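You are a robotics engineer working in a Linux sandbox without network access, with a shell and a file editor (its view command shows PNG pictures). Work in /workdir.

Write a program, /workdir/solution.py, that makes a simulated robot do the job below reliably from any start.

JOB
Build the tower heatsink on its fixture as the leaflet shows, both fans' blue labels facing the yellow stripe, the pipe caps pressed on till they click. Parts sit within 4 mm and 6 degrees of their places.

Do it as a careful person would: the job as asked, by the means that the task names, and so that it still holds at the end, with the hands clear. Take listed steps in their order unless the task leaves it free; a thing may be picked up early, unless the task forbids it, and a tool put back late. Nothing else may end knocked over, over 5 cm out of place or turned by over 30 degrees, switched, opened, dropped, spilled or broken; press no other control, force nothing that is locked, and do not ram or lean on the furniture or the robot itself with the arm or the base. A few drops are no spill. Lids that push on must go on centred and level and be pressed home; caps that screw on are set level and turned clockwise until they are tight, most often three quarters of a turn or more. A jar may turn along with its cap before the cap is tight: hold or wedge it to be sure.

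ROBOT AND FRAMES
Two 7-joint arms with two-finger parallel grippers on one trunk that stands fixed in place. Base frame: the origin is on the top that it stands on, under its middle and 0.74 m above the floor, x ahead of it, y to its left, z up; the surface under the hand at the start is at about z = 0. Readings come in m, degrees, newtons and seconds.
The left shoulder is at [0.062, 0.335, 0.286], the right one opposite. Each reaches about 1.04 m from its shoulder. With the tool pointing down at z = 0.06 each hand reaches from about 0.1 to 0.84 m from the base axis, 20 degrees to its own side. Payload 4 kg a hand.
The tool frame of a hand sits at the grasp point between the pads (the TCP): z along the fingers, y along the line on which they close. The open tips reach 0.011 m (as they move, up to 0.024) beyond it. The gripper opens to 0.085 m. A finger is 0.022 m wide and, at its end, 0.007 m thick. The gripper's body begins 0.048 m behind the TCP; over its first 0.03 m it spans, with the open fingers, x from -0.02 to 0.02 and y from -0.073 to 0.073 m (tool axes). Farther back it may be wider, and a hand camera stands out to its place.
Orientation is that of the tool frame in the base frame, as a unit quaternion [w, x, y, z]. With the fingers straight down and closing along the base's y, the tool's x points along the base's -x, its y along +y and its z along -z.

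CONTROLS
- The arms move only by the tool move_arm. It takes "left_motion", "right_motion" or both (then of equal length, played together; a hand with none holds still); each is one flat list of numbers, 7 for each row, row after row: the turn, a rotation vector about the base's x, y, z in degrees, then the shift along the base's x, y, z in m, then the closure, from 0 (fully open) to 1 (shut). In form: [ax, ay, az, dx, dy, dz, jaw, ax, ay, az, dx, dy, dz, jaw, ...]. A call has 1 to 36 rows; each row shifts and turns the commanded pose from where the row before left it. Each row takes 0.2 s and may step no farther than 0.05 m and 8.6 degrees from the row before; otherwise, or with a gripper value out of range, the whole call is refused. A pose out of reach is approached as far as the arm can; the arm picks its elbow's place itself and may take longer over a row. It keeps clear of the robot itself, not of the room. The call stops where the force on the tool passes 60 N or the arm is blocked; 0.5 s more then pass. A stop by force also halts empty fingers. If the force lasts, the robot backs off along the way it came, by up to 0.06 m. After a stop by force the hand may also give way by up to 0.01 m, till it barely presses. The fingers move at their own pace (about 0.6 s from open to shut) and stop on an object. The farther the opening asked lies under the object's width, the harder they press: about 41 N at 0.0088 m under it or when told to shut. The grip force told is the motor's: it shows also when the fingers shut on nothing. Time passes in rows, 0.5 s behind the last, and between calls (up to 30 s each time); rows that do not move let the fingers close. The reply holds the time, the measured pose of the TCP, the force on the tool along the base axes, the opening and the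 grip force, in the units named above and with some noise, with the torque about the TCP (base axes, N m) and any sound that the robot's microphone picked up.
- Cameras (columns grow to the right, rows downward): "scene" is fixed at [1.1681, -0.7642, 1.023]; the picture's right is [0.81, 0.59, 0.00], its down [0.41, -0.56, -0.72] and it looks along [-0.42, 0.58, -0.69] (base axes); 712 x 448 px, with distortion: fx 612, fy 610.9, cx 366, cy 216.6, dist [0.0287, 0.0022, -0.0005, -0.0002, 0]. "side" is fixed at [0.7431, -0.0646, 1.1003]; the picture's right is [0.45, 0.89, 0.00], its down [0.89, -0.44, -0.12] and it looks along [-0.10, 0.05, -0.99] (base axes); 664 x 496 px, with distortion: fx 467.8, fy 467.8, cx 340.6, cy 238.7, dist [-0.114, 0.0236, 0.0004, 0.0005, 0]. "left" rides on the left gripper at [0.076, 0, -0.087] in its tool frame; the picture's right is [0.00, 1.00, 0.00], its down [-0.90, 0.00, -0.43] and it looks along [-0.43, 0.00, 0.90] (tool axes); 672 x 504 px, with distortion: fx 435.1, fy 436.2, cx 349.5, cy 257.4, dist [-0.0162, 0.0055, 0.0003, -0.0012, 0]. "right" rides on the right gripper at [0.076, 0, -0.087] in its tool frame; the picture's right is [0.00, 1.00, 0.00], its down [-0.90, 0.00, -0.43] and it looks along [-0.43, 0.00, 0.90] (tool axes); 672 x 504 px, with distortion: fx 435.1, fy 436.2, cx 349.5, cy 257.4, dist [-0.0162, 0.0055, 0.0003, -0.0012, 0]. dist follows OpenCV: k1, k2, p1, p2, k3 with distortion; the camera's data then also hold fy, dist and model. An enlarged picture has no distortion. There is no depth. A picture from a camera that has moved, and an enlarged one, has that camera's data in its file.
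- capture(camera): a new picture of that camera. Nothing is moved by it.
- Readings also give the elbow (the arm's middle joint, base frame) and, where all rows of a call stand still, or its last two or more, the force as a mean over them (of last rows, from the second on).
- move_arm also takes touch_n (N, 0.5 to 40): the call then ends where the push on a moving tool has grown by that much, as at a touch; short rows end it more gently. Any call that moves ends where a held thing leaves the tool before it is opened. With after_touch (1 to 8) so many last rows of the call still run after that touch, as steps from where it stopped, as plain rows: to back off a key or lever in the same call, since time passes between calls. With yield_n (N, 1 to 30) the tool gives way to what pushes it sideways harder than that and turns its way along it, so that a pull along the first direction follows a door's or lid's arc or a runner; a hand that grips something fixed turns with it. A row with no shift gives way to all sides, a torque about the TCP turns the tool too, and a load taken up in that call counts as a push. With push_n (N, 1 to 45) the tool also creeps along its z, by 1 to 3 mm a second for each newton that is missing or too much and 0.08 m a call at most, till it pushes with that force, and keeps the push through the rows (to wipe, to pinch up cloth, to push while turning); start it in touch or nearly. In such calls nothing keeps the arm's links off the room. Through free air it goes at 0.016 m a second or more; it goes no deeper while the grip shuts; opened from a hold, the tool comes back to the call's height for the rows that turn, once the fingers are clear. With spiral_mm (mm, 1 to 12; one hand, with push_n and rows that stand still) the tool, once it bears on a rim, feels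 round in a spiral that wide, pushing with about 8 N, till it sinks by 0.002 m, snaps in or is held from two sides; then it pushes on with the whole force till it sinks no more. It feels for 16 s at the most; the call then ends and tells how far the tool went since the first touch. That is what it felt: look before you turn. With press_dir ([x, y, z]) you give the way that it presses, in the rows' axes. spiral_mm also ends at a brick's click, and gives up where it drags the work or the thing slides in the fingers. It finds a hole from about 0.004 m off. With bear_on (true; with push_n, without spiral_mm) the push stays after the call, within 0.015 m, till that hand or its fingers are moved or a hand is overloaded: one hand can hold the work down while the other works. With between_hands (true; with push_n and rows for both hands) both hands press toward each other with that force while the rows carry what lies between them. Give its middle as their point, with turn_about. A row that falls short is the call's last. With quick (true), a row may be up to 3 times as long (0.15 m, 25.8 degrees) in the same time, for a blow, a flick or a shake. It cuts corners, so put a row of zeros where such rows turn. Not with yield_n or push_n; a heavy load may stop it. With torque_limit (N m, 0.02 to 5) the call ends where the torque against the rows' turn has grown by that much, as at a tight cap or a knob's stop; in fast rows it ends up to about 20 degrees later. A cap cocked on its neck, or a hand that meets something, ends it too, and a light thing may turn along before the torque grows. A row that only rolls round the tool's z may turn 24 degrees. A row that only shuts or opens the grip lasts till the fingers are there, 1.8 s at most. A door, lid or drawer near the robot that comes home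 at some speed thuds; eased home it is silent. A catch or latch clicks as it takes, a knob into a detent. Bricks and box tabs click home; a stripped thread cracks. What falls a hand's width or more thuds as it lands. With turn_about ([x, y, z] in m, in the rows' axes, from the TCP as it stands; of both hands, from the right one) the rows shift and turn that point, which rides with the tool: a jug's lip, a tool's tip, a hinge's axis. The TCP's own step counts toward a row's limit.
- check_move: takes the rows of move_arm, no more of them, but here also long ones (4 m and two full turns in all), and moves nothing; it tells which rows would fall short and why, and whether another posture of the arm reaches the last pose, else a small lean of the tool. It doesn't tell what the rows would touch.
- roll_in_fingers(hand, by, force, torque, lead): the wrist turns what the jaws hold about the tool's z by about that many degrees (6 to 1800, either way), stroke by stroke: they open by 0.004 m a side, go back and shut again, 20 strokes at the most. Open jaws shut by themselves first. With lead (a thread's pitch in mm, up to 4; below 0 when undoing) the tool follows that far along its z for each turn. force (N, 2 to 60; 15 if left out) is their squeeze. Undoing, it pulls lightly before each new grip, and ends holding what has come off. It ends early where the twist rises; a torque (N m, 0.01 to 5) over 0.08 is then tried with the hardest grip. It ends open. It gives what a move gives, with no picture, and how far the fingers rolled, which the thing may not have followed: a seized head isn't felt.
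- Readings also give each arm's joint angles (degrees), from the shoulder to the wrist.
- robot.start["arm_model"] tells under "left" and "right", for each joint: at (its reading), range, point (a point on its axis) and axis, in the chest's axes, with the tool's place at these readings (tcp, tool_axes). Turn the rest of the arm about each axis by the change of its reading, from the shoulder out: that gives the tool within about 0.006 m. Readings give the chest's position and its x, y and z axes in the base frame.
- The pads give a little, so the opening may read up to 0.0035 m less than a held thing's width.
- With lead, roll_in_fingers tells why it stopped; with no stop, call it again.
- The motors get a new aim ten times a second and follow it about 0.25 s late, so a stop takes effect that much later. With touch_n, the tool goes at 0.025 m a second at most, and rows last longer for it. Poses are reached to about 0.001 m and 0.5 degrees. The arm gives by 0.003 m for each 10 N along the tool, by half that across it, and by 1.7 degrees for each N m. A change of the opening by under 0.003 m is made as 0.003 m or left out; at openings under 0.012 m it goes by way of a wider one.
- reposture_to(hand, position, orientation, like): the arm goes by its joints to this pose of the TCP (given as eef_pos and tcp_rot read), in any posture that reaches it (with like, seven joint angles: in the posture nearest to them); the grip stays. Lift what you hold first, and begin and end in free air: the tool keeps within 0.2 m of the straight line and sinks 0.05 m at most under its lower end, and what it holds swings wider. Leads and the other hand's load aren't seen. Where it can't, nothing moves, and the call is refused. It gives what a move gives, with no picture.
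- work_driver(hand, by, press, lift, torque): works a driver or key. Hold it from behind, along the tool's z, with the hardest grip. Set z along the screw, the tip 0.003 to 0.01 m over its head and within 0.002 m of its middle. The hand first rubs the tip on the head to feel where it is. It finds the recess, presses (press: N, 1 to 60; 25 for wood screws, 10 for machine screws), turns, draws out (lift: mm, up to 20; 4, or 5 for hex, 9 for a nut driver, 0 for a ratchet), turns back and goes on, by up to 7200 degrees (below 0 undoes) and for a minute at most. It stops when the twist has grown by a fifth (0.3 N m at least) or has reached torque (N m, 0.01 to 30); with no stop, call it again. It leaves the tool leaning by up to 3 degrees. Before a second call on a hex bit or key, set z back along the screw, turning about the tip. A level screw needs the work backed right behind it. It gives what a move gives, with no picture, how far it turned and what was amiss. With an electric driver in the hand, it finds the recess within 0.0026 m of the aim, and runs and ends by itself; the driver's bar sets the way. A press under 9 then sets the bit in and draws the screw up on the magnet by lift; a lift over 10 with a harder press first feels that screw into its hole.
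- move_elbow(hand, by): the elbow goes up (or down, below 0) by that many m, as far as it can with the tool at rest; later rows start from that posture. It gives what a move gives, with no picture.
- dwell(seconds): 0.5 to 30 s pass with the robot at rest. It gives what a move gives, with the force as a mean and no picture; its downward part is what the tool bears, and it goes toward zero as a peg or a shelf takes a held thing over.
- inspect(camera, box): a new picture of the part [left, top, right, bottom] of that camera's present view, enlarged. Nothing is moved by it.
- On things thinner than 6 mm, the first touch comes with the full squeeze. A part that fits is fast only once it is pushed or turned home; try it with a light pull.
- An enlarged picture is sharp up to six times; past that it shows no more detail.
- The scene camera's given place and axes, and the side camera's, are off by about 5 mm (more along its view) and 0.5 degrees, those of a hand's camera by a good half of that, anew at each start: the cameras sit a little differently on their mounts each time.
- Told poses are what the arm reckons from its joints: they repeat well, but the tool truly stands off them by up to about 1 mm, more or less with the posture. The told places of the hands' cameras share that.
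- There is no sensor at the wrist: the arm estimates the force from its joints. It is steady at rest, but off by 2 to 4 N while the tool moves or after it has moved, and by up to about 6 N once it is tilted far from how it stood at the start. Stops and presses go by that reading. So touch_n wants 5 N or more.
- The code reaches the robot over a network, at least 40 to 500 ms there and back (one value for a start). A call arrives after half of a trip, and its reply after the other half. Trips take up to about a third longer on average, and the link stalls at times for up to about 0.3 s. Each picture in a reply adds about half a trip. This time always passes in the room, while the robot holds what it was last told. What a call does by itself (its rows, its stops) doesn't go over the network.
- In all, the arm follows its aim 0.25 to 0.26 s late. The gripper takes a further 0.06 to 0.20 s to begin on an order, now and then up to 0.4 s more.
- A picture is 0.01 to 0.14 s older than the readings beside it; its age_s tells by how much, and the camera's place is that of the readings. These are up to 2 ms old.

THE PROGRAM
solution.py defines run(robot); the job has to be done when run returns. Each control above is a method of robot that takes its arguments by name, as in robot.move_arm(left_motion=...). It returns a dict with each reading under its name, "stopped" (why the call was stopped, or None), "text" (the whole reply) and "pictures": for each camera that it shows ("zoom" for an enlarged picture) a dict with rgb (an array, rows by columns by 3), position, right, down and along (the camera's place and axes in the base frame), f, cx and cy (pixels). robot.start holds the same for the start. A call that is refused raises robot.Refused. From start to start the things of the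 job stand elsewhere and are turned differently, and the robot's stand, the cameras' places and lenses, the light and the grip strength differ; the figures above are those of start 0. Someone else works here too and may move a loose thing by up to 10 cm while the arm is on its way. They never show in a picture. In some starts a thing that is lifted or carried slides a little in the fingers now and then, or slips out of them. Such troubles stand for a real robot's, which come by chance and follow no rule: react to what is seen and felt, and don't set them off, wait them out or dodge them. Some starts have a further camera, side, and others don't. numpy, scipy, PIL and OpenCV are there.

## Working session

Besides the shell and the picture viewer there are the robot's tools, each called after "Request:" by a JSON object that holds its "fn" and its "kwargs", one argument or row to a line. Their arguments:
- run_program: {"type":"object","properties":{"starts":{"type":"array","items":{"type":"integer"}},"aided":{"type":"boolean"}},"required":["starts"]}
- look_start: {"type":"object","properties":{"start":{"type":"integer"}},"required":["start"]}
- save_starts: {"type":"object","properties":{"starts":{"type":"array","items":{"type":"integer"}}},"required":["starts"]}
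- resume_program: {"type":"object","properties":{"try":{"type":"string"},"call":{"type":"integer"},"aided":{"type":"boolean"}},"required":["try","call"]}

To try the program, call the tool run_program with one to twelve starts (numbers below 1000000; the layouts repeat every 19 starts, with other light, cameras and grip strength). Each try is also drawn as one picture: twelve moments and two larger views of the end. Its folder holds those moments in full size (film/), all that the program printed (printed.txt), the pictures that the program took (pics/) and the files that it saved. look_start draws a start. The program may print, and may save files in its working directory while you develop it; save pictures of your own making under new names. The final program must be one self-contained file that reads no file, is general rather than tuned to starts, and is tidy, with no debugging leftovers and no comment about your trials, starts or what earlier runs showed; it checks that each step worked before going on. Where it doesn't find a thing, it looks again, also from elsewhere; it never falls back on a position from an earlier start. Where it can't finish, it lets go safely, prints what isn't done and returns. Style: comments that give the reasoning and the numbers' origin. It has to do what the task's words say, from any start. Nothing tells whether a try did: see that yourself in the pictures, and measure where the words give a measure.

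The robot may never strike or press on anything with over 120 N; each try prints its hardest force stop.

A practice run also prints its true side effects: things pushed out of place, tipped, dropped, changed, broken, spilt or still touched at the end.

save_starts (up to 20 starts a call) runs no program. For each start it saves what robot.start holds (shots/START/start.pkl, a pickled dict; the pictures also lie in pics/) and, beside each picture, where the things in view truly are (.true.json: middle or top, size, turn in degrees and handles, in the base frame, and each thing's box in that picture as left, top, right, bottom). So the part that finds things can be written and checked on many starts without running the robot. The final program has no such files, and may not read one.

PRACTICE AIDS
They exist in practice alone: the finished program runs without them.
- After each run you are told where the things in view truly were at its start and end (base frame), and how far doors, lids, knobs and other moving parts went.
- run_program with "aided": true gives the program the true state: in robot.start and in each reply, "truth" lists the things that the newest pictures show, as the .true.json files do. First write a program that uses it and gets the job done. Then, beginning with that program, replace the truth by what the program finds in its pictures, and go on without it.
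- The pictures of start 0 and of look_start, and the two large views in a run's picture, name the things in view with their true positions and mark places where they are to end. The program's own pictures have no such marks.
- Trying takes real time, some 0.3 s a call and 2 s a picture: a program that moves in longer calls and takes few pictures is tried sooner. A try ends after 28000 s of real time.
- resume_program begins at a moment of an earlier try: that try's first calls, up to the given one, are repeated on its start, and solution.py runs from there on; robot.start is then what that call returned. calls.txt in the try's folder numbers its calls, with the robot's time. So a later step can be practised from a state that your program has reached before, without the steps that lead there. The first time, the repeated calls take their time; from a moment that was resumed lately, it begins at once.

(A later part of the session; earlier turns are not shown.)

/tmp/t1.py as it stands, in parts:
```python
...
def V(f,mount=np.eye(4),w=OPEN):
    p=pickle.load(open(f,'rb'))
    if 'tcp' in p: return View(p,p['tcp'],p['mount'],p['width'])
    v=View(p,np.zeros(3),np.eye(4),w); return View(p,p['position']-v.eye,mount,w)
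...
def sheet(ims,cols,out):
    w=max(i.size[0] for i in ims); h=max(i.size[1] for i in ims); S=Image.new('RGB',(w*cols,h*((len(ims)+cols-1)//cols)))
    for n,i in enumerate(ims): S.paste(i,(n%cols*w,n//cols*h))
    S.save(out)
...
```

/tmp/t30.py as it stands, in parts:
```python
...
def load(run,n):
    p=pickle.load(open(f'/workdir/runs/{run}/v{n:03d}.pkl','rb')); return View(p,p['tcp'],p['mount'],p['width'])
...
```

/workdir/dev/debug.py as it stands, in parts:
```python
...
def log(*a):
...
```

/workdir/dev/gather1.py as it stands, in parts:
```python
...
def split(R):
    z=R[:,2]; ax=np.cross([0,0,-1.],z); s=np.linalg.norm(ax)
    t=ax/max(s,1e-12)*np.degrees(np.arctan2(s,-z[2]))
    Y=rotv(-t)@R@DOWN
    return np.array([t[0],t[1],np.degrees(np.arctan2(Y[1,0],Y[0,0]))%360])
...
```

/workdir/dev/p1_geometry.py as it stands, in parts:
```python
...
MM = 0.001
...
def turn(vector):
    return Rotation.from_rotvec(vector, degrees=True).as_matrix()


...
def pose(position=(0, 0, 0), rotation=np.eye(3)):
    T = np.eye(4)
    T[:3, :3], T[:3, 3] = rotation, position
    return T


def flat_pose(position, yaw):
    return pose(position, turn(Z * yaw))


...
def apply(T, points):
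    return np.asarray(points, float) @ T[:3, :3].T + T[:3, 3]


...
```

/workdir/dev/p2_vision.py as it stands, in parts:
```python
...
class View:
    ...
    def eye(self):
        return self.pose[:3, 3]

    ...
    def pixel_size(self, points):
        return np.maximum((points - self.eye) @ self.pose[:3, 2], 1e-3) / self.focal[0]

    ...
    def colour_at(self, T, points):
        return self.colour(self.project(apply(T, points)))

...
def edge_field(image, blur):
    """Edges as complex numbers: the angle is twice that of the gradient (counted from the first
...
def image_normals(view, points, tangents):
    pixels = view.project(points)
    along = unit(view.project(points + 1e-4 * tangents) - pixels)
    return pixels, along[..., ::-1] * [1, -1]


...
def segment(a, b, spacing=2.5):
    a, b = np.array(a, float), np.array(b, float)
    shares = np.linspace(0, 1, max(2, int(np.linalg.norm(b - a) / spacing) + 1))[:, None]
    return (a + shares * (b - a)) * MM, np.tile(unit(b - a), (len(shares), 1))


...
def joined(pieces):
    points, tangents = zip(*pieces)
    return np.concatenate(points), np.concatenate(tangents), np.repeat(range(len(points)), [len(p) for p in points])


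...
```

View /tmp/m.png

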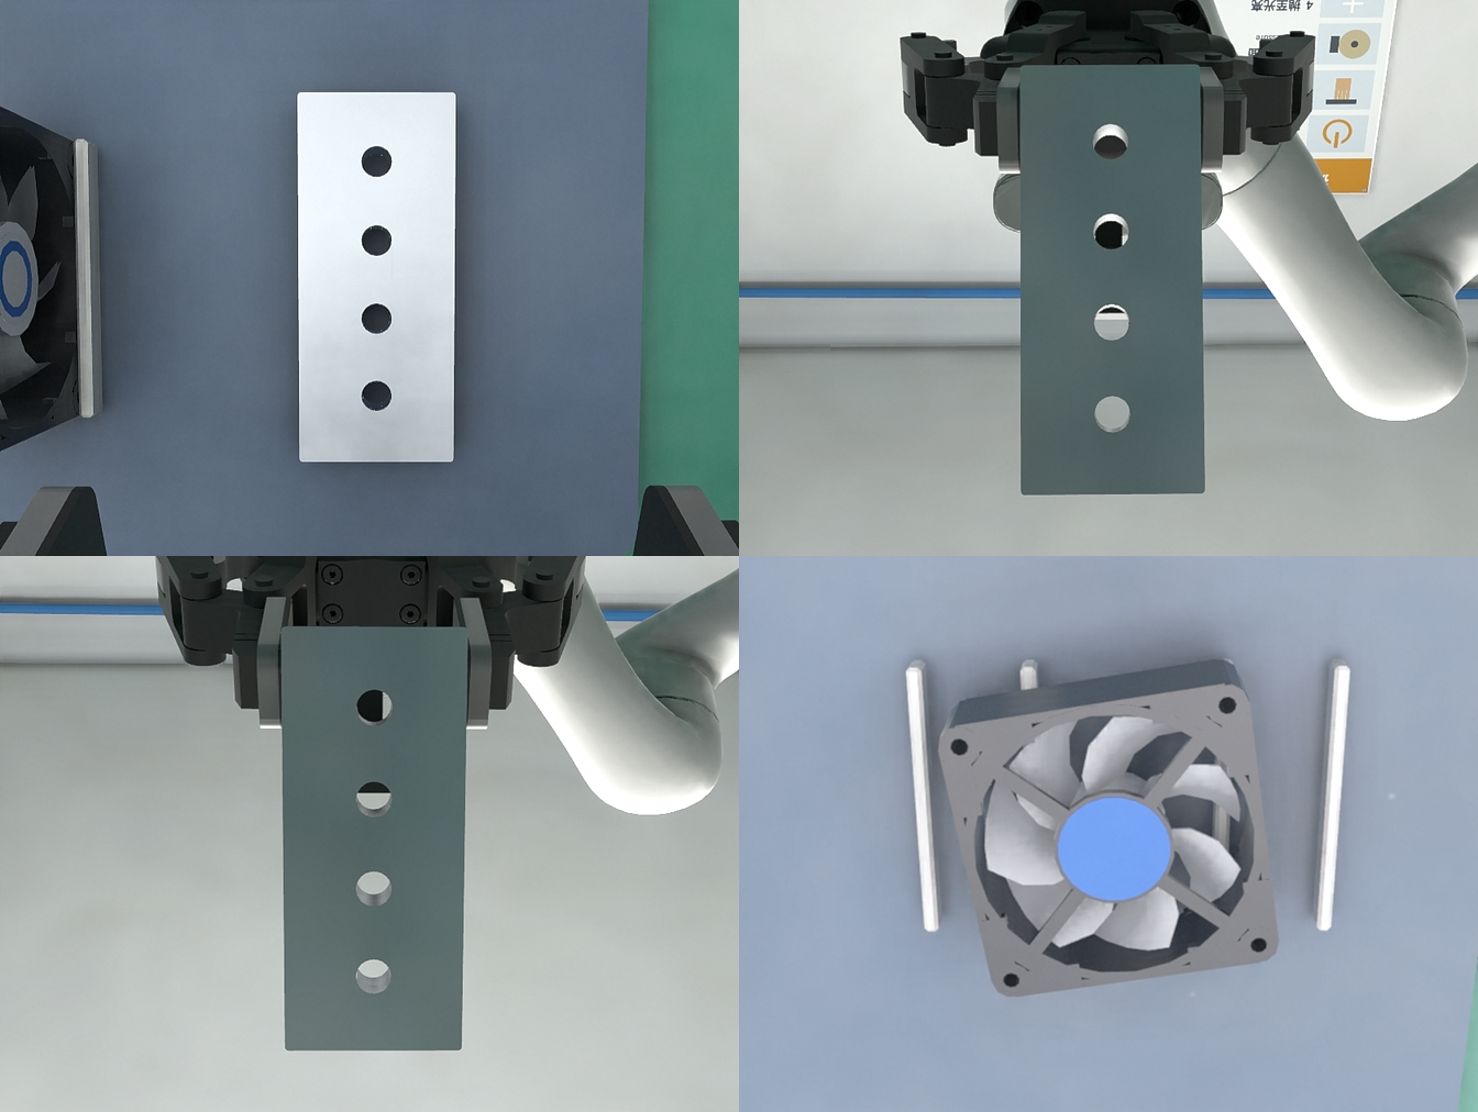

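```bash
cd /workdir; cat > /tmp/bl.py <<'E'
exec(open('/tmp/t1.py').read())
def rect(v,F,depth,n=400,half=42):
    # F: face frame (origin face centre, z out of the face)
    g=np.linspace(-half,half,n); xs,ys=np.meshgrid(g,-g)
    P=np.stack([xs,ys,np.full_like(xs,-depth)],-1)*MM
    c=v.colour_at(F,P); return Image.fromarray((255*(c/255)**0.7).clip(0,255).astype(np.uint8))
def lying(run,ns,s):
    vs=[V(f'runs/{run}/v{n:03d}.pkl') for n in ns]; T=pose(np.array(s[:3])*MM,turn(s[3:]))
    return vs,T
A=lying('055_start135',(87,88,89),[523.8,297.9,40.2,-.3,.1,9])
B=lying('047_start130',(85,86,87),[522.9,133.6,31.3,-.1,.1,2.8])
def face(T,side):  # face frame of a standing fan: y up
    return T@pose([side*.0125,0,-.04],np.array([[0,side,0],[0,0,1],[side,0,0]],float).T)
if __name__=='__main__':
    ims=[]
    for vs,T in (A,B):
        ims+=[rect(v,T,3) for v in vs]
        ims.append(Image.fromarray(np.mean([np.asarray(i) for i in ims[-3:]],0).astype(np.uint8)))
    v=V('runs/047_start130/v107.pkl'); T=pose(np.array([569.7,299.7,86.1])*MM); ims.append(rect(v,face(T,1),3))
    v=V('runs/047_start130/v101.pkl'); T=flat_pose(np.array([352.9,-49.4,80])*MM,-90); ims.append(rect(v,face(T,-1),3))
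    v=V('runs/047_start130/v102.pkl'); ims.append(rect(v,face(T,1),3))
    sheet(ims,4,'/tmp/m.png')
E
python3 /tmp/bl.py; python3 -c "
import pickle
s=pickle.load(open('/workdir/shots/0/start.pkl','rb'))
for j in (s['arm_model']['left'] if isinstance(s['arm_model']['left'],list) else s['arm_model']['left'].items()): print(str(j)[:900])"
```

```text
('at', [24.84, 10.53, -15.35, 88.0, 2.82, 81.89, 139.66])
('range', [[-175.0, 175.0], [-126.0, 126.0], [-175.0, 175.0], [2.0, 145.0], [-175.0, 175.0], [-117.0, 117.0], [-175.0, 175.0]])
('point', [[0.06, 0.33, -0.1283], [0.0623, 0.3349, 0.0], [0.0998, 0.3245, 0.2069], [0.1306, 0.3035, 0.414], [0.2838, 0.165, 0.3848], [0.3636, 0.097, 0.3697], [0.3634, 0.097, 0.2023]])
('axis', [[0.0, 0.0, -1.0], [0.4201, 0.9075, 0.0], [0.1658, -0.0768, 0.9832], [0.6414, 0.7657, -0.0484], [0.7544, -0.6409, -0.1418], [0.6475, 0.7621, 0.0003], [-0.0004, 0.0007, -1.0]])
('slides', [False, False, False, False, False, False, False])
('tcp', [0.3633, 0.0971, 0.0602])
('tool_axes', [[-1.0, 0.0002, 0.0004], [0.0002, 1.0, 0.0007], [-0.0004, 0.0007, -1.0]])
```

View /tmp/m.png

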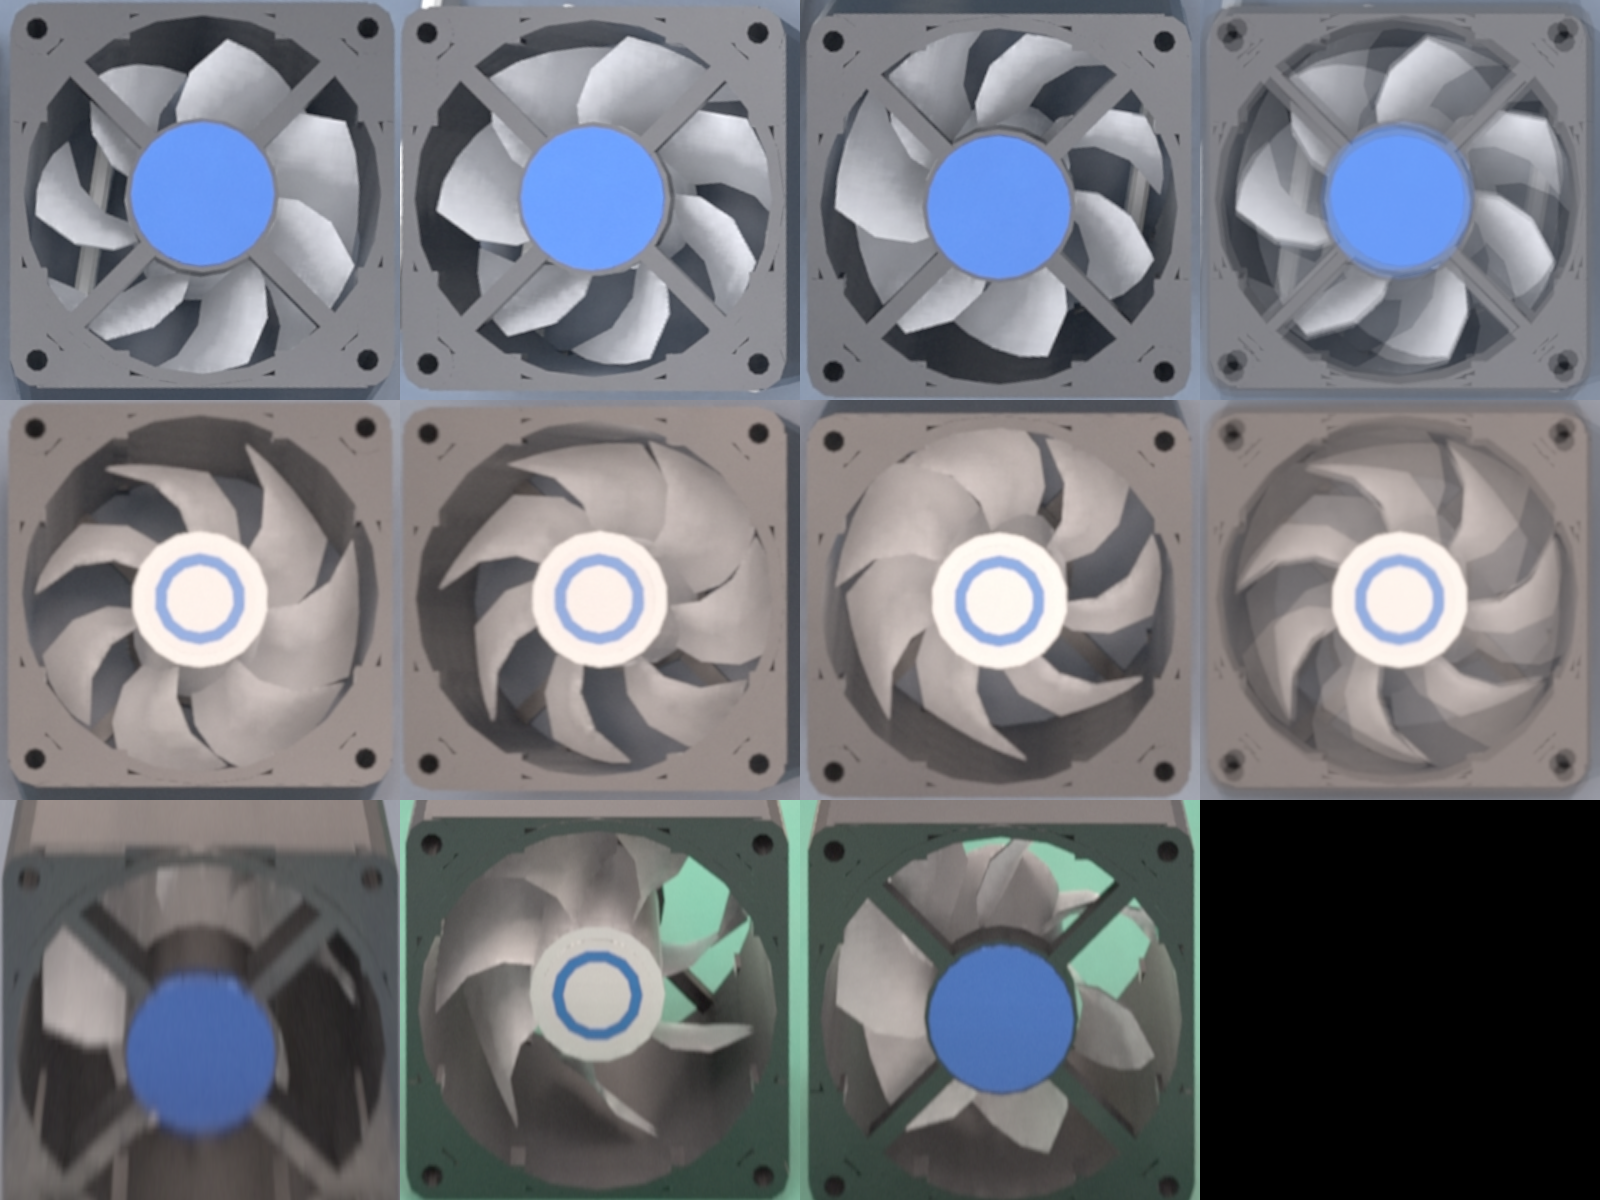

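```bash
cd /workdir; cat > /tmp/bl2.py <<'E'
__name__='x'; exec(open('/tmp/bl.py').read())
import re
def model(p,phase=0):
    # p: three angles at r=17,25,33 and two depths
    pcs=[]
    for k in range(7):
        a=np.radians(np.array(p[:3])+phase+k*360/7); r=np.array([17,25,33]); d=np.array([p[3],(p[3]+p[4])/2,p[4]])
        Q=np.stack([r*np.cos(a),r*np.sin(a),-d],1); pcs+=[segment(Q[0],Q[1],1.5),segment(Q[1],Q[2],1.5)]
    return joined(pcs)
FLD={}
def score(vs,F,p,phase=0,blur=0.7):
    m,t,_=model(p,phase); s=0
    for v in vs:
        if id(v) not in FLD: FLD[id(v)]=(v,edge_field(v.rgb,max(1,blur*MM/v.pixel_size(F[:3,3]))))
        f=FLD[id(v)][1]; px,n=image_normals(v,apply(F,m),t@F[:3,:3].T); w=(n[:,1]-1j*n[:,0])**2
        val=ndimage.map_coordinates(f.real,px.T[::-1],order=1)+1j*ndimage.map_coordinates(f.imag,px.T[::-1],order=1)
        s+=(val*w).real.mean()/len(vs)
    return s
out={}
for name,(vs,T),p0 in (('label',A,[105,98,83,4,4]),('hub',B,[151,162,175,3,3])):
    r=optimize.minimize(lambda p:-score(vs,T,p),p0,method='Nelder-Mead',options=dict(initial_simplex=np.array(p0)+np.vstack([np.zeros(5),1.5*np.eye(5)]))); out[name]=r.x
    print(name,r.x,-r.fun,[round(score(vs,T,r.x,ph),2) for ph in (0,90,180,270)])
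T=flat_pose(np.array([352.9,-49.4,80])*MM,-90)
for nm,n,side in (('hub',101,-1),('label',102,1)):
    v=V(f'runs/047_start130/v{n}.pkl'); print('130 stood',nm,[round(score([v],face(T,side),out[nm],ph),2) for ph in (0,90,180,270)])
for d in sorted(glob.glob('runs/055_start1[34][6-9]')+glob.glob('runs/055_start14[0-3]')):
    L=[l for l in open(d+'/log.txt') if l.startswith('close fan [')]; row=[]
    for l in L[::2]:
        m=re.match(r'close fan \[(.*)\].*#(\d+)',l); s=np.array(m[1].split(),float); T=pose(s[:3]*MM,turn(s[3:])); v=V(f'{d}/v{int(m[2]):03d}.pkl')
        row.append([round(score([v],face(T,1),out['label'],ph),2) for ph in (0,90,180,270)])
    print(d[-3:],*[np.array(r) for r in row])
pickle.dump(out,open('/tmp/blades.pkl','wb'))
E
python3 /tmp/bl2.py
```

```text
label [109.38  99.14  85.21   4.21   4.41] 0.6103323085269144 [np.float64(0.61), np.float64(0.39), np.float64(0.25), np.float64(0.04)]
hub [150.04 159.24 172.75   4.42   5.96] 0.6845555271694324 [np.float64(0.68), np.float64(0.13), np.float64(0.1), np.float64(0.07)]
130 stood hub [np.float64(0.16), np.float64(-0.02), np.float64(0.0), np.float64(0.47)]
130 stood label [np.float64(0.3), np.float64(0.09), np.float64(-0.01), np.float64(-0.0)]
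136 [0.14 0.18 0.18 0.45] [0.14 0.18 0.18 0.45]
137 [0.02 0.07 0.07 0.03] [0.15 0.21 0.14 0.44]
138 [0.12 0.2  0.14 0.43] [0.15 0.18 0.13 0.45]
139 [0.12 0.24 0.12 0.44] [0.13 0.24 0.1  0.44]
140 [0.13 0.21 0.15 0.44] [0.15 0.2  0.16 0.44]
141 [0.13 0.21 0.15 0.43] [0.13 0.22 0.14 0.44]
142 [0.14 0.19 0.15 0.45] [0.14 0.2  0.16 0.45]
143 [0.13 0.21 0.14 0.45] [0.15 0.19 0.14 0.44]
146 [0.13 0.21 0.14 0.42] [0.14 0.24 0.13 0.44]
```

```bash
cd /workdir; cat > /tmp/bl3.py <<'E'
exec(open('/tmp/bl2.py').read().split('out={}')[0])
for name,(vs,T),p0,add in (('label',A,[109,99,85],-90),('hub',B,[150,159,173],0)):
    r=optimize.minimize(lambda p:-score(vs,T,[*p,4.7,4.7]),p0,method='Nelder-Mead',options=dict(initial_simplex=np.array(p0)+np.vstack([np.zeros(3),1.5*np.eye(3)])))
    print(name,r.x+add,-r.fun)
E
python3 /tmp/bl3.py; cat dev/drops.py dev/inject.py
```

```text
label [19.64  9.15 -4.75] 0.6039871782270344
hub [149.98 159.44 173.03] 0.6619706674180428

def drop(job, hand, place, share):
    load, kind = hand.load, hand.load.kind
    target = shifted(job.seat(kind, hand, place), Z * 0.1) @ inverse(load.held)
    level = CROSSING + load.hang
    here = hand.pose
    a, b = shifted(here, Z * (level - here[2, 3])), shifted(target, Z * (level - target[2, 3]))
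    rows = hand._rows(here, a, None) + hand._rows(a, b, None)
    k = int(share * len(rows))
    rows = rows[:k + 4][:36]
    jaw = 1 - min(OPEN, load.grip.width + 0.012) / OPEN
    motion = [float(v) for i, row in enumerate(rows) for v in (*row, 1.0 if i < k else jaw)]
    hand.reply = hand.robot.move_arm(**{f"{hand.name}_motion": motion})
    hand.load = None; hand.aim = hand.pose
    log("DROP", kind.name, round(share, 2), "from", six(load.origin)[:3], "at", six(hand.pose)[:3], hand.reply["text"].partition("heard:")[2][:20])
    hand.move(shifted(hand.pose, Z * 0.05), opening=OPEN, rest=8)
def truth(job, hand):
    r = hand.robot.capture(camera=hand.name)
    return r.get("truth", [])
def run(robot):
    job = Job(robot); job.prepare()
    rng = np.random.default_rng(int(abs(robot.start["left_eef_pos"][0]) * 1e4))
    for kinds in ((PIPE, PIPE, CAP, CAP, CAP, CAP, BRACKET, COVER), (FAN, FAN, FIN, FIN)):
        for kind in kinds:
            try:
                hand = job.pick(kind)
                drop(job, hand, np.zeros(3), rng.uniform(0.05, 0.85))
            except Trouble as t:
                log("TROUBLE", t); job.clear_away(job.active)
        hand = job.active
        for ahead, aside in ((0, 0.29), (0.05, 0.1)):
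            point = job.tower[hand][:3, 3] * [1, 1, 0] + [ahead, aside * hand.side, 0]
            hand.look_from(point, FROM_ABOVE, 0.45)
            log("SURVEY", _N[0], [(t["name"], t["centre"], t["yaw"], t["tilt"]) for t in truth(job, hand)])
    job.active.park()

def drop(job, hand, place, share):
    load, kind = hand.load, hand.load.kind
    target = shifted(job.seat(kind, hand, place), Z * 0.1) @ inverse(load.held)
    level = CROSSING + load.hang
    here = hand.pose
    a, b = shifted(here, Z * (level - here[2, 3])), shifted(target, Z * (level - target[2, 3]))
    rows = hand._rows(here, a, None) + hand._rows(a, b, None)
    k = int(share * len(rows))
    rows = rows[:k + 4][:36]
    jaw = 1 - min(OPEN, load.grip.width + 0.012) / OPEN
    motion = [float(v) for i, row in enumerate(rows) for v in (*row, 1.0 if i < k else jaw)]
    hand.reply = hand.robot.move_arm(**{f"{hand.name}_motion": motion})
    hand.load = None; hand.aim = hand.pose
    log("DROP", kind.name, round(share, 2), "from", six(load.origin)[:3], "at", six(hand.pose)[:3], hand.reply["text"].partition("heard:")[2][:20])
    raise Setback("dropped on purpose")

def run(robot):
    job = Job(robot); job.prepare()
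    rng = np.random.default_rng(int(abs(robot.start["left_eef_pos"][0]) * 1e4) + SEED)
    plan = {k: rng.uniform(*PLAN[k]) for k in PLAN}
    put = Job.put
    def put2(self, hand, place):
        if self.done in plan:
            drop(self, hand, place, plan.pop(self.done))
        put(self, hand, place)
    Job.put = put2
    for kind, *place in STEPS[:LAST]:
        log("----", kind.name, place, job.active.reply["time"], job)
        try:
            job.build(kind, np.array(place) * MM)
        except Trouble as t:
            log("FAILED", t); print("FAILED", job.done, t); job.clear_away(job.active)
        job.done += 1
    job.clear_away(job.active); job.active.park()
```

```bash
cd /workdir; wc -l dev/*.py; cat dev/p1_geometry.py
```

```text
    12 dev/cases.py
    65 dev/core0.py
    29 dev/debug.py
    35 dev/drops.py
    35 dev/flip.py
    99 dev/gather1.py
    18 dev/gather2.py
    35 dev/inject.py
   123 dev/p1_geometry.py
   339 dev/p2_vision.py
    62 dev/p3_fixture.py
   295 dev/p4_parts.py
   195 dev/p5_hand.py
   494 dev/p6_job.py
  1836 total
"""Builds the tower heatsink on its fixture.

The order is the leaflet's: base block, four heat pipes, spring bracket, fan cradle, five fin packs,
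two fans (labels toward the yellow stripe), top cover, and four pipe caps pressed on till they click.

The holes leave only about 0.4 mm round the pipes, so each hand's camera is first calibrated on the
fixture.  Then every part goes through the same steps: it is found from above, measured from close by,
taken, measured again in the fingers, lowered to its seat by touch, and looked at in its place.
All measuring is done by fitting a part's known outline to the edges in a picture.  A part that has
been moved or has slipped is searched for again, and stood up if it has fallen over.
"""

import copy
from collections import defaultdict

import numpy as np
from scipy import fft, ndimage, optimize
from scipy.spatial.transform import Rotation

MM = 0.001
X, Y, Z = np.eye(3)

# ------------------------------------------------------------------ poses
# A pose is a 4 x 4 matrix.  Angles are in degrees and lengths in m, unless marked as mm.

DOWN = np.diag([-1.0, 1.0, -1.0])       # the tool's axes with the fingers straight down


def turn(vector):
    return Rotation.from_rotvec(vector, degrees=True).as_matrix()


def turn_vector(matrix):
    return Rotation.from_matrix(matrix).as_rotvec(degrees=True)


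def unit(v):
    return v / np.maximum(np.linalg.norm(v, axis=-1, keepdims=True), 1e-12)


def pose(position=(0, 0, 0), rotation=np.eye(3)):
    T = np.eye(4)
    T[:3, :3], T[:3, 3] = rotation, position
    return T


def flat_pose(position, yaw):
    return pose(position, turn(Z * yaw))


def inverse(T):
    return pose(-T[:3, :3].T @ T[:3, 3], T[:3, :3].T)


def apply(T, points):
    return np.asarray(points, float) @ T[:3, :3].T + T[:3, 3]


def shifted(T, shift):
    return pose(T[:3, 3] + shift, T[:3, :3])


def yaw_of(T):
    return np.degrees(np.arctan2(T[1, 0], T[0, 0]))


def wrap(angle, period=360.0):
    return (angle + period / 2) % period - period / 2


def attitude(yaw, lean=0.0):
    """Fingers down.  The camera is on the side -x at yaw 0, -y at 90, +x at 180 and +y at 270.
    A lean tips the fingers toward the camera's side; at 25 degrees the camera looks straight down."""
    return turn(Z * yaw) @ DOWN @ turn(Y * lean)


def to_angles(R, middle):
    """A tool attitude as (swing about x, swing about y, yaw).  The yaw is counted within half a turn
    of the middle of the wrist's range, so going straight between two triples never passes its stop."""
    axis = np.cross(-Z, R[:, 2])
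    swing = unit(axis) * np.degrees(np.arctan2(np.linalg.norm(axis), -R[2, 2]))
    return np.array([swing[0], swing[1], middle + wrap(yaw_of(turn(-swing) @ R @ DOWN) - middle)])


def from_angles(angles):
    return turn([angles[0], angles[1], 0]) @ attitude(angles[2])


# ------------------------------------------------------------------ the gripper (from its data sheet)

OPEN = 0.085
CAMERA = pose([0.076, 0, -0.0875], turn(Y * -25.5) @ np.array([[0, -1, 0], [1, 0, 0], [0, 0, 1.0]]))


def facing(point, rotation, distance):
    """The tool's pose, in this attitude, at which its camera looks at the point from that far."""
    camera = pose(rotation=rotation) @ CAMERA
    return pose(point - camera[:3, 2] * distance - camera[:3, 3], rotation)


def tip_reach(width):
    """How far the fingertips stand beyond the TCP.  They swing on links 57 mm long, which gives
    the stated 11 mm when open and 24 mm when shut."""
    across = 0.0376 - (OPEN - width) / 2
    return min(0.024, 0.011 + np.sqrt(0.05715 ** 2 - across ** 2) - 0.043)


def finger_boxes(width):
    """Boxes (low corner, high corner; tool frame) round the pads and the links behind them."""
    tip, half = tip_reach(width), width / 2
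    boxes = []
    for low, high in (([-0.0118, half - 0.001, tip - 0.039], [0.0118, half + 0.015, tip + 0.001]),
                      ([-0.016, half, tip - 0.06], [0.016, half + 0.035, tip - 0.037]),
                      ([-0.021, 0, -0.1], [0.021, 0.073, -0.048])):
        boxes += [(low, high), ([low[0], -high[1], low[2]], [high[0], -low[1], high[2]])]
    return np.array(boxes)


def hand_balls(width):
    """Balls (centre in the tool's frame, radius) round the knuckles, the palm, the wrist and the camera."""
    return np.array([[0, s * (width / 2 + 0.018), -0.035, 0.02] for s in (-1, 1)]
                    + [[0, s * 0.03, -0.065, 0.03] for s in (-1, 1)]
                    + [[0, 0, -0.11, 0.045], [0, 0, -0.17, 0.05], [0, 0, -0.25, 0.06], [0.076, 0, -0.1, 0.033]])
```

```bash
cd /workdir; cat dev/p2_vision.py
```

```text
# ------------------------------------------------------------------ pictures

class View:
    """A picture of a hand's camera, taken with the TCP at `tcp`.  `mount` corrects where the camera
    sits on the hand; `width` is the gripper's opening, which tells what the fingers hide."""

    def __init__(self, picture, tcp, mount, width):
        # The camera's axes come with one more decimal than the tool's quaternion.
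        axes = np.stack([picture["right"], picture["down"], picture["along"]], 1)
        self.tool = pose(tcp, Rotation.from_matrix(axes).as_matrix() @ CAMERA[:3, :3].T)
        self.pose = self.tool @ CAMERA @ mount
        self.width = width
        self.rgb = np.asarray(picture["rgb"], np.float32)
        self.grey = np.median(self.rgb)
        self.size = np.array(self.rgb.shape[1::-1])
        self.focal = np.array([picture["f"], picture.get("fy", picture["f"])])
        self.centre = np.array([picture["cx"], picture["cy"]])
        self.dist = picture.get("dist")

    @property
    def eye(self):
        return self.pose[:3, 3]

    def _distort(self, q):
        if self.dist is None:
            return q
        k1, k2, p1, p2, k3 = self.dist
        x, y = q[..., 0], q[..., 1]
        r2 = np.minimum(x * x + y * y, 4.0)
        gain = 1 + r2 * (k1 + r2 * (k2 + r2 * k3))
        return np.stack([x * gain + 2 * p1 * x * y + p2 * (r2 + 2 * x * x),
                         y * gain + p1 * (r2 + 2 * y * y) + 2 * p2 * x * y], -1)

    def project(self, points):
        local = (points - self.eye) @ self.pose[:3, :3]
        return self._distort(local[..., :2] / np.maximum(local[..., 2:], 1e-3)) * self.focal + self.centre

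    def rays(self, pixels):
        seen = (np.asarray(pixels, float) - self.centre) / self.focal
        q = seen
        for _ in range(5):
            q = q + seen - self._distort(q)
        return unit(np.concatenate([q, np.ones_like(q[..., :1])], -1) @ self.pose[:3, :3].T)

    def at_height(self, pixels, z):
        rays = self.rays(pixels)
        return self.eye + rays * ((z - self.eye[2]) / rays[..., 2:])

    def pixel_size(self, points):
        return np.maximum((points - self.eye) @ self.pose[:3, 2], 1e-3) / self.focal[0]

    def sees(self, points):
        """Which points lie in the picture and not behind this hand's fingers."""
        pixels = self.project(points)
        free = np.all((pixels > 2) & (pixels < self.size - 3), -1)
        to_tool = inverse(self.tool)
        eye = apply(to_tool, self.eye)
        way = apply(to_tool, points) - eye + 1e-9
        for low, high in finger_boxes(self.width):
            a, b = (low - eye) / way, (high - eye) / way
            enter, leave = np.minimum(a, b).max(-1), np.maximum(a, b).min(-1)
            free &= ~((enter < leave) & (enter < 0.995))
        return free

    def colour(self, pixels):
        where = [pixels[..., 1], pixels[..., 0]]
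        return np.stack([ndimage.map_coordinates(self.rgb[..., c], where, order=1, mode="nearest")
                         for c in range(3)], -1)

    def colour_at(self, T, points):
        return self.colour(self.project(apply(T, points)))

    def only_copper(self):
        """The picture with copper light and all else black.  Nothing else on the bench is redder than
        grey, so the reddest of what is not plainly copper tells the camera's colour cast."""
        red, green, blue = np.moveaxis(ndimage.gaussian_filter(self.rgb, (1, 1, 0)) + 10, -1, 0)
        cast = max(1.0, np.percentile((red / green)[red < 1.28 * green], 90))
        redness = red / cast - green - 0.2 * np.maximum(green - blue, 0)        # the last term drops the yellow stripe
        redness = ndimage.grey_closing(redness, int(0.006 * self.focal[0] / self.eye[2]) | 1)      # fills highlights
        view = copy.copy(self)
        view.rgb = np.repeat(np.clip(6 * redness, 0, 100)[..., None], 3, -1)
        return view

    def plan(self, z, step):
        """The picture as a map of the level plane at height z: points, colours, what is in sight."""
        corners = self.at_height(self.size * np.array([[0, 0], [0, 1], [1, 0], [1, 1]]), z)[:, :2]
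        low = np.maximum(corners.min(0), self.eye[:2] - 0.45)
        high = np.minimum(corners.max(0), self.eye[:2] + 0.45)
        xs, ys = np.meshgrid(*[np.arange(a, b, step) for a, b in zip(low, high)], indexing="ij")
        points = np.stack([xs, ys, np.full_like(xs, z)], -1)
        return points, self.colour(self.project(points)), self.sees(points)


def edge_field(image, blur):
    """Edges as complex numbers: the angle is twice that of the gradient (counted from the first
    image axis), so light-dark and dark-light are alike; the size runs up to 1 for any clear edge,
    so that black parts count as much as shiny ones."""
    a = ndimage.gaussian_filter(image, (blur, blur, 0), order=(1, 0, 0)) * blur
    b = ndimage.gaussian_filter(image, (blur, blur, 0), order=(0, 1, 0)) * blur
    power = (a * a + b * b).sum(-1)
    floor = max(4 * np.median(power), 0.02 * np.percentile(power, 90), 2.0)
    field = ((a + 1j * b) ** 2).sum(-1) / (power + floor)
    return field * np.sqrt((power + 1e-6) / (ndimage.maximum_filter(power, 2 * int(1.5 * blur) + 1) + 1e-6))


def image_normals(view, points, tangents):
    pixels = view.project(points)
    along = unit(view.project(points + 1e-4 * tangents) - pixels)
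    return pixels, along[..., ::-1] * [1, -1]


def scan(view, outline, z, yaws, least, step=1.25 * MM):
    """Level poses at height z, best first, at which the outline lies on edges of the picture."""
    points, image, seen = view.plan(z, step)
    field = edge_field(image, 1.0) * ndimage.binary_erosion(seen, iterations=2)
    model, tangents, _ = outline(np.array([0, 0, 1.0]))
    model, tangents = (v[np.abs(model[:, 2]) < 1.5 * MM] for v in (model, tangents))
    size = [fft.next_fast_len(n + int(0.12 / step)) for n in seen.shape]
    spectrum = fft.fft2(field.astype(np.complex64), size)
    best, best_yaw = np.full(seen.shape, -1.0), np.zeros(seen.shape)
    for yaw in yaws:
        R = turn(Z * yaw)
        cells, t = np.round((model @ R.T)[:, :2] / step).astype(int), tangents @ R.T
        stamp = np.zeros(size, np.complex64)
        np.add.at(stamp, tuple(cells.T), -(t[:, 0] + 1j * t[:, 1]) ** 2 / len(t))
        score = fft.ifft2(spectrum * np.conj(fft.fft2(stamp))).real[:seen.shape[0], :seen.shape[1]]
        best_yaw[score > best] = yaw
        best = np.maximum(best, score)
    peaks = np.argwhere((best == ndimage.maximum_filter(best, 11)) & (best > least))
    peaks = sorted(map(tuple, peaks), key=lambda cell: -best[cell])
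    return [flat_pose(points[cell], best_yaw[cell]) for cell in peaks]


def ranked(views, outline, poses, blur=0.7 * MM):
    """Many poses near each other, in the order of how well their outline lies on edges of the
    pictures.  Each line counts alike, as it is the short ones that fix a long part lengthwise."""
    middle = len(poses) // 2
    scores = 1e-6 * (np.arange(len(poses)) == middle)
    for view in views:
        model, tangents, line = outline(apply(inverse(poses[middle]), view.eye))
        placed = apply(poses[middle], model)
        keep = np.flatnonzero(view.sees(placed))
        if len(keep) < 8:
            continue
        keep = keep[::1 + len(keep) // 160]
        model, tangents, line = model[keep], tangents[keep], line[keep]
        weight = 1 / np.maximum(np.bincount(line)[line], 5)
        field = edge_field(view.rgb, max(1.0, blur / np.median(view.pixel_size(placed))))
        for first in range(0, len(poses), 2000):
            chunk = poses[first:first + 2000]
            turned = chunk[:, :3, :3].transpose(0, 2, 1)
            pixels, normals = image_normals(view, model @ turned + chunk[:, None, :3, 3], tangents @ turned)
            cells = np.clip(np.round(pixels).astype(int), 0, view.size - 1)
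            wanted = (normals[..., 1] - 1j * normals[..., 0]) ** 2
            scores[first:first + 2000] += (field[cells[..., 1], cells[..., 0]] * wanted).real @ weight
    return poses[np.argsort(-scores)]


def moves(rows):
    """Poses from rows of x, y, z (mm) and turns about them (degrees)."""
    poses = np.tile(np.eye(4), (len(rows), 1, 1))
    poses[:, :3, :3], poses[:, :3, 3] = turn(rows[:, 3:]), rows[:, :3] * MM
    return poses


def variations(T, frame, **spans):
    """Poses round T.  spans: x, y, z (mm) and rx, ry, rz (degrees) as (half range, step), meant in
    the axes and about the origin of `frame`."""
    axes = [np.arange(-spans[k][0], spans[k][0] + 1e-6, spans[k][1]) if k in spans else [0.0]
            for k in ("x", "y", "z", "rx", "ry", "rz")]
    return frame @ moves(np.stack(np.meshgrid(*axes, indexing="ij"), -1).reshape(-1, 6)) @ inverse(frame) @ T


def home_in(views, outline, guess, stray):
    """A search in all six freedoms, too many for a grid: poses are strewn round the guess, then ever
    closer round the best ones, while the pictures are blurred less and less."""
    chance, best = np.random.default_rng(0), guess[None]
    for share, blur in ((1, 2.5), (0.4, 2.0), (0.25, 1.4), (0.12, 1.0), (0.06, 0.7)):
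        poses = best[np.arange(3000) % len(best)] @ moves(chance.normal(size=(3000, 6)) * stray * share)
        poses[1500] = best[0]
        best = ranked(views, outline, poses, blur * MM)[:40]
    return best[0]


def nearest_edges(view, points, tangents, reach):
    """Looks across each model edge, up to `reach` to both sides, for the edge in the picture.
    Gives where it is (pixels), the direction across it, whether there is a clear one, and on which
    side the picture is burnt out white (1, -1 or 0)."""
    pixels, normals = image_normals(view, points, tangents)
    span = np.maximum(reach / view.pixel_size(points), 2.0)[:, None]
    offsets = np.arange(-np.ceil(span.max()) - 3, np.ceil(span.max()) + 3.1, 0.5)
    line = pixels[:, None] + offsets[:, None] * normals[:, None]
    sideways = (normals[:, ::-1] * [1, -1])[:, None]
    profile = sum(view.colour(line + k * sideways) for k in (-1, 0, 1)) / 3
    white = (profile.mean(-1) > 240).astype(float)
    # Blur acts on the light, not on its gamma-coded value; left coded, bright faces seem too large.
    light = (profile / 255) ** 2.2
    profile = 255 / 2.2 * light / (light.mean((1, 2), keepdims=True) + 1e-4) ** (1.2 / 2.2)
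    slope = np.linalg.norm(ndimage.gaussian_filter1d(profile, 1.6, axis=1, order=1), axis=-1) * 2
    peak = (slope >= np.roll(slope, 1, 1)) & (slope >= np.roll(slope, -1, 1)) & (np.abs(offsets) <= span)
    merit = peak * np.sqrt(slope) * (1 - 0.6 * (offsets / span) ** 2)
    at, rows = np.clip(merit.argmax(1), 1, len(offsets) - 2), np.arange(len(points))
    before, top, after = slope[rows, at - 1], slope[rows, at], slope[rows, at + 1]
    fine = np.clip(0.5 * (after - before) / np.maximum(2 * top - before - after, 1e-6), -1, 1)
    clear = (merit.max(1) > 0) & (top > 3.0)        # grain alone gives slopes of 1 to 2 grey levels a pixel
    burnt = white[rows, np.minimum(at + 6, len(offsets) - 1)] - white[rows, np.maximum(at - 6, 0)]
    return pixels + (offsets[at] + 0.5 * fine)[:, None] * normals, normals, clear, burnt


class Fit:
    """An outline drawn onto the edges of one or more pictures.

    slack: how far the pose may stray from the guess (standard deviations: x, y, z in mm, then turns
    about them in degrees), in the axes of `frame`; 0 holds that freedom fixed.
    Results: pose; glare, by how many pixels faces that are burnt out white seem too large; support,
    the share of the outline in sight that lies on edges, each line or ring counting alike; weakest,
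    the same for the second worst line alone (a part of another length, or one that is mistaken by a
    hole, misses at two lines at least)."""

    def __init__(self, views, outline, guess, slack, frame=None, reaches=(2.0, 1.0, 0.5)):
        self.views, self.outline, self.pose = views, outline, guess
        self.support = self.weakest = self.glare = 0.0
        frame = pose(guess[:3, 3]) if frame is None else frame
        for reach in reaches:
            if not self._match(reach * MM):
                return
            self._solve(guess, frame, np.asarray(slack, float), reach)
        if self._match(reaches[-1] * MM):
            hit = self.clear & (np.abs(self._errors(self.pose, self.glare)) < self.limit)
            shares = sorted(hit[self.line == n].mean() for n in set(self.line) if np.sum(self.line == n) > 3)
            if len(shares) >= 2 * len(views):
                self.support, self.weakest = np.mean(shares), shares[2 * len(views) - 1]

    def _match(self, reach):
        self.matches, marks = [], []
        for number, view in enumerate(self.views):
            model, tangents, line = self.outline(apply(inverse(self.pose), view.eye))
            seen = view.sees(apply(self.pose, model))
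            if seen.sum() < 8:
                return False
            points = apply(self.pose, model[seen])
            pixels, normals, clear, burnt = nearest_edges(view, points, tangents[seen] @ self.pose[:3, :3].T, reach)
            self.matches.append((view, model[seen], pixels, normals, burnt))
            limit = np.maximum(0.6 * reach, 0.9 * view.pixel_size(points)) / MM
            marks.append((line[seen] + 100 * number, clear, limit))
        self.line, self.clear, self.limit = map(np.concatenate, zip(*marks))
        return True

    def _errors(self, T, glare):
        """How far each point lies from its edge, in mm at the part's distance."""
        errors = []
        for view, model, pixels, normals, burnt in self.matches:
            points = apply(T, model)
            across = ((view.project(points) - pixels) * normals).sum(-1) - glare * burnt
            errors.append(across * view.pixel_size(points) / MM)
        return np.concatenate(errors)

    def _solve(self, guess, frame, slack, reach):
        def unknowns(v):
            return frame @ pose(v[:3] * MM, turn(v[3:6])) @ inverse(frame) @ guess, v[6]

        so_far = inverse(frame) @ self.pose @ inverse(guess) @ frame
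        v = np.concatenate([so_far[:3, 3] / MM, turn_vector(so_far[:3, :3]), [self.glare]])
        slack = np.append(slack, 1.0)       # glare is about as wide as the lens's blur, a pixel or two
        free = np.flatnonzero(slack)
        noise = 0.5         # mm a point: far more than its scatter, since neighbours share their errors
        for _ in range(5):
            e = self._errors(*unknowns(v))
            J = np.stack([(self._errors(*unknowns(v + 0.01 * np.eye(7)[k])) - e) / 0.01 for k in free], 1)
            weight = self.clear / (1 + (e / (0.25 * reach)) ** 2) ** 2 / noise ** 2
            v[free] -= np.linalg.solve(J.T @ (J * weight[:, None]) + np.diag(slack[free] ** -2),
                                       J.T @ (weight * e) + v[free] / slack[free] ** 2)
            v[6] = np.clip(v[6], 0, 2)
        self.pose, self.glare = unknowns(v)


# ------------------------------------------------------------------ outlines
# An outline gives, for an eye in the part's frame, points on its visible edges, their tangents and
# the number of the line that each belongs to.  The helpers' arguments are in mm.

def segment(a, b, spacing=2.5):
    a, b = np.array(a, float), np.array(b, float)
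    shares = np.linspace(0, 1, max(2, int(np.linalg.norm(b - a) / spacing) + 1))[:, None]
    return (a + shares * (b - a)) * MM, np.tile(unit(b - a), (len(shares), 1))


def ring(centre, radius, count=24):
    angle = np.arange(count) * 2 * np.pi / count
    outward = np.stack([np.cos(angle), np.sin(angle), 0 * angle], 1)
    return (np.array(centre) + radius * outward) * MM, np.cross(Z, outward)


def sides(half_x, half_y, z=0.0, corner=1.5):
    """The four straight sides of a level rectangle, without its corners."""
    x, y = half_x - corner, half_y - corner
    return ([segment([s * half_x, -y, z], [s * half_x, y, z]) for s in (-1, 1)]
            + [segment([-x, s * half_y, z], [x, s * half_y, z]) for s in (-1, 1)])


def joined(pieces):
    points, tangents = zip(*pieces)
    return np.concatenate(points), np.concatenate(tangents), np.repeat(range(len(points)), [len(p) for p in points])


def fixed_outline(pieces):
    edges = joined(pieces)
    return lambda eye: edges


def laid(outline, upright):
    """The outline in another frame, in which the part's own frame has the pose `upright`."""
    def edges(eye):
        points, tangents, line = outline(apply(inverse(upright), eye))
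        return apply(upright, points), tangents @ upright[:3, :3].T, line
    return edges


def flanks(eye, low, high, spacing=2.5):
    """The two lines along which the eye grazes a cylinder or cone on the z axis; low and high are
    its ends as (z, radius)."""
    eye = eye / MM
    away, bearing = np.hypot(eye[0], eye[1]), np.arctan2(eye[1], eye[0])
    at_eye = low[1] + (high[1] - low[1]) * (eye[2] - low[0]) / (high[0] - low[0])
    if abs(at_eye) >= away:
        return []
    lines = []
    for angle in bearing + np.array([-1, 1]) * np.arccos(at_eye / away):
        outward = np.array([np.cos(angle), np.sin(angle), 0])
        lines.append(segment(low[1] * outward + low[0] * Z, high[1] * outward + high[0] * Z, spacing))
    return lines


def arc(eye, z, radius, toward, count=24):
    """The half of a rim that is turned toward the eye (toward = 1) or away from it (-1)."""
    points, tangents = ring([0, 0, z], radius, count)
    keep = toward * (unit(points[:, :2]) @ unit(eye[:2] + 1e-9)) > 0.2
    return points[keep], tangents[keep]
```

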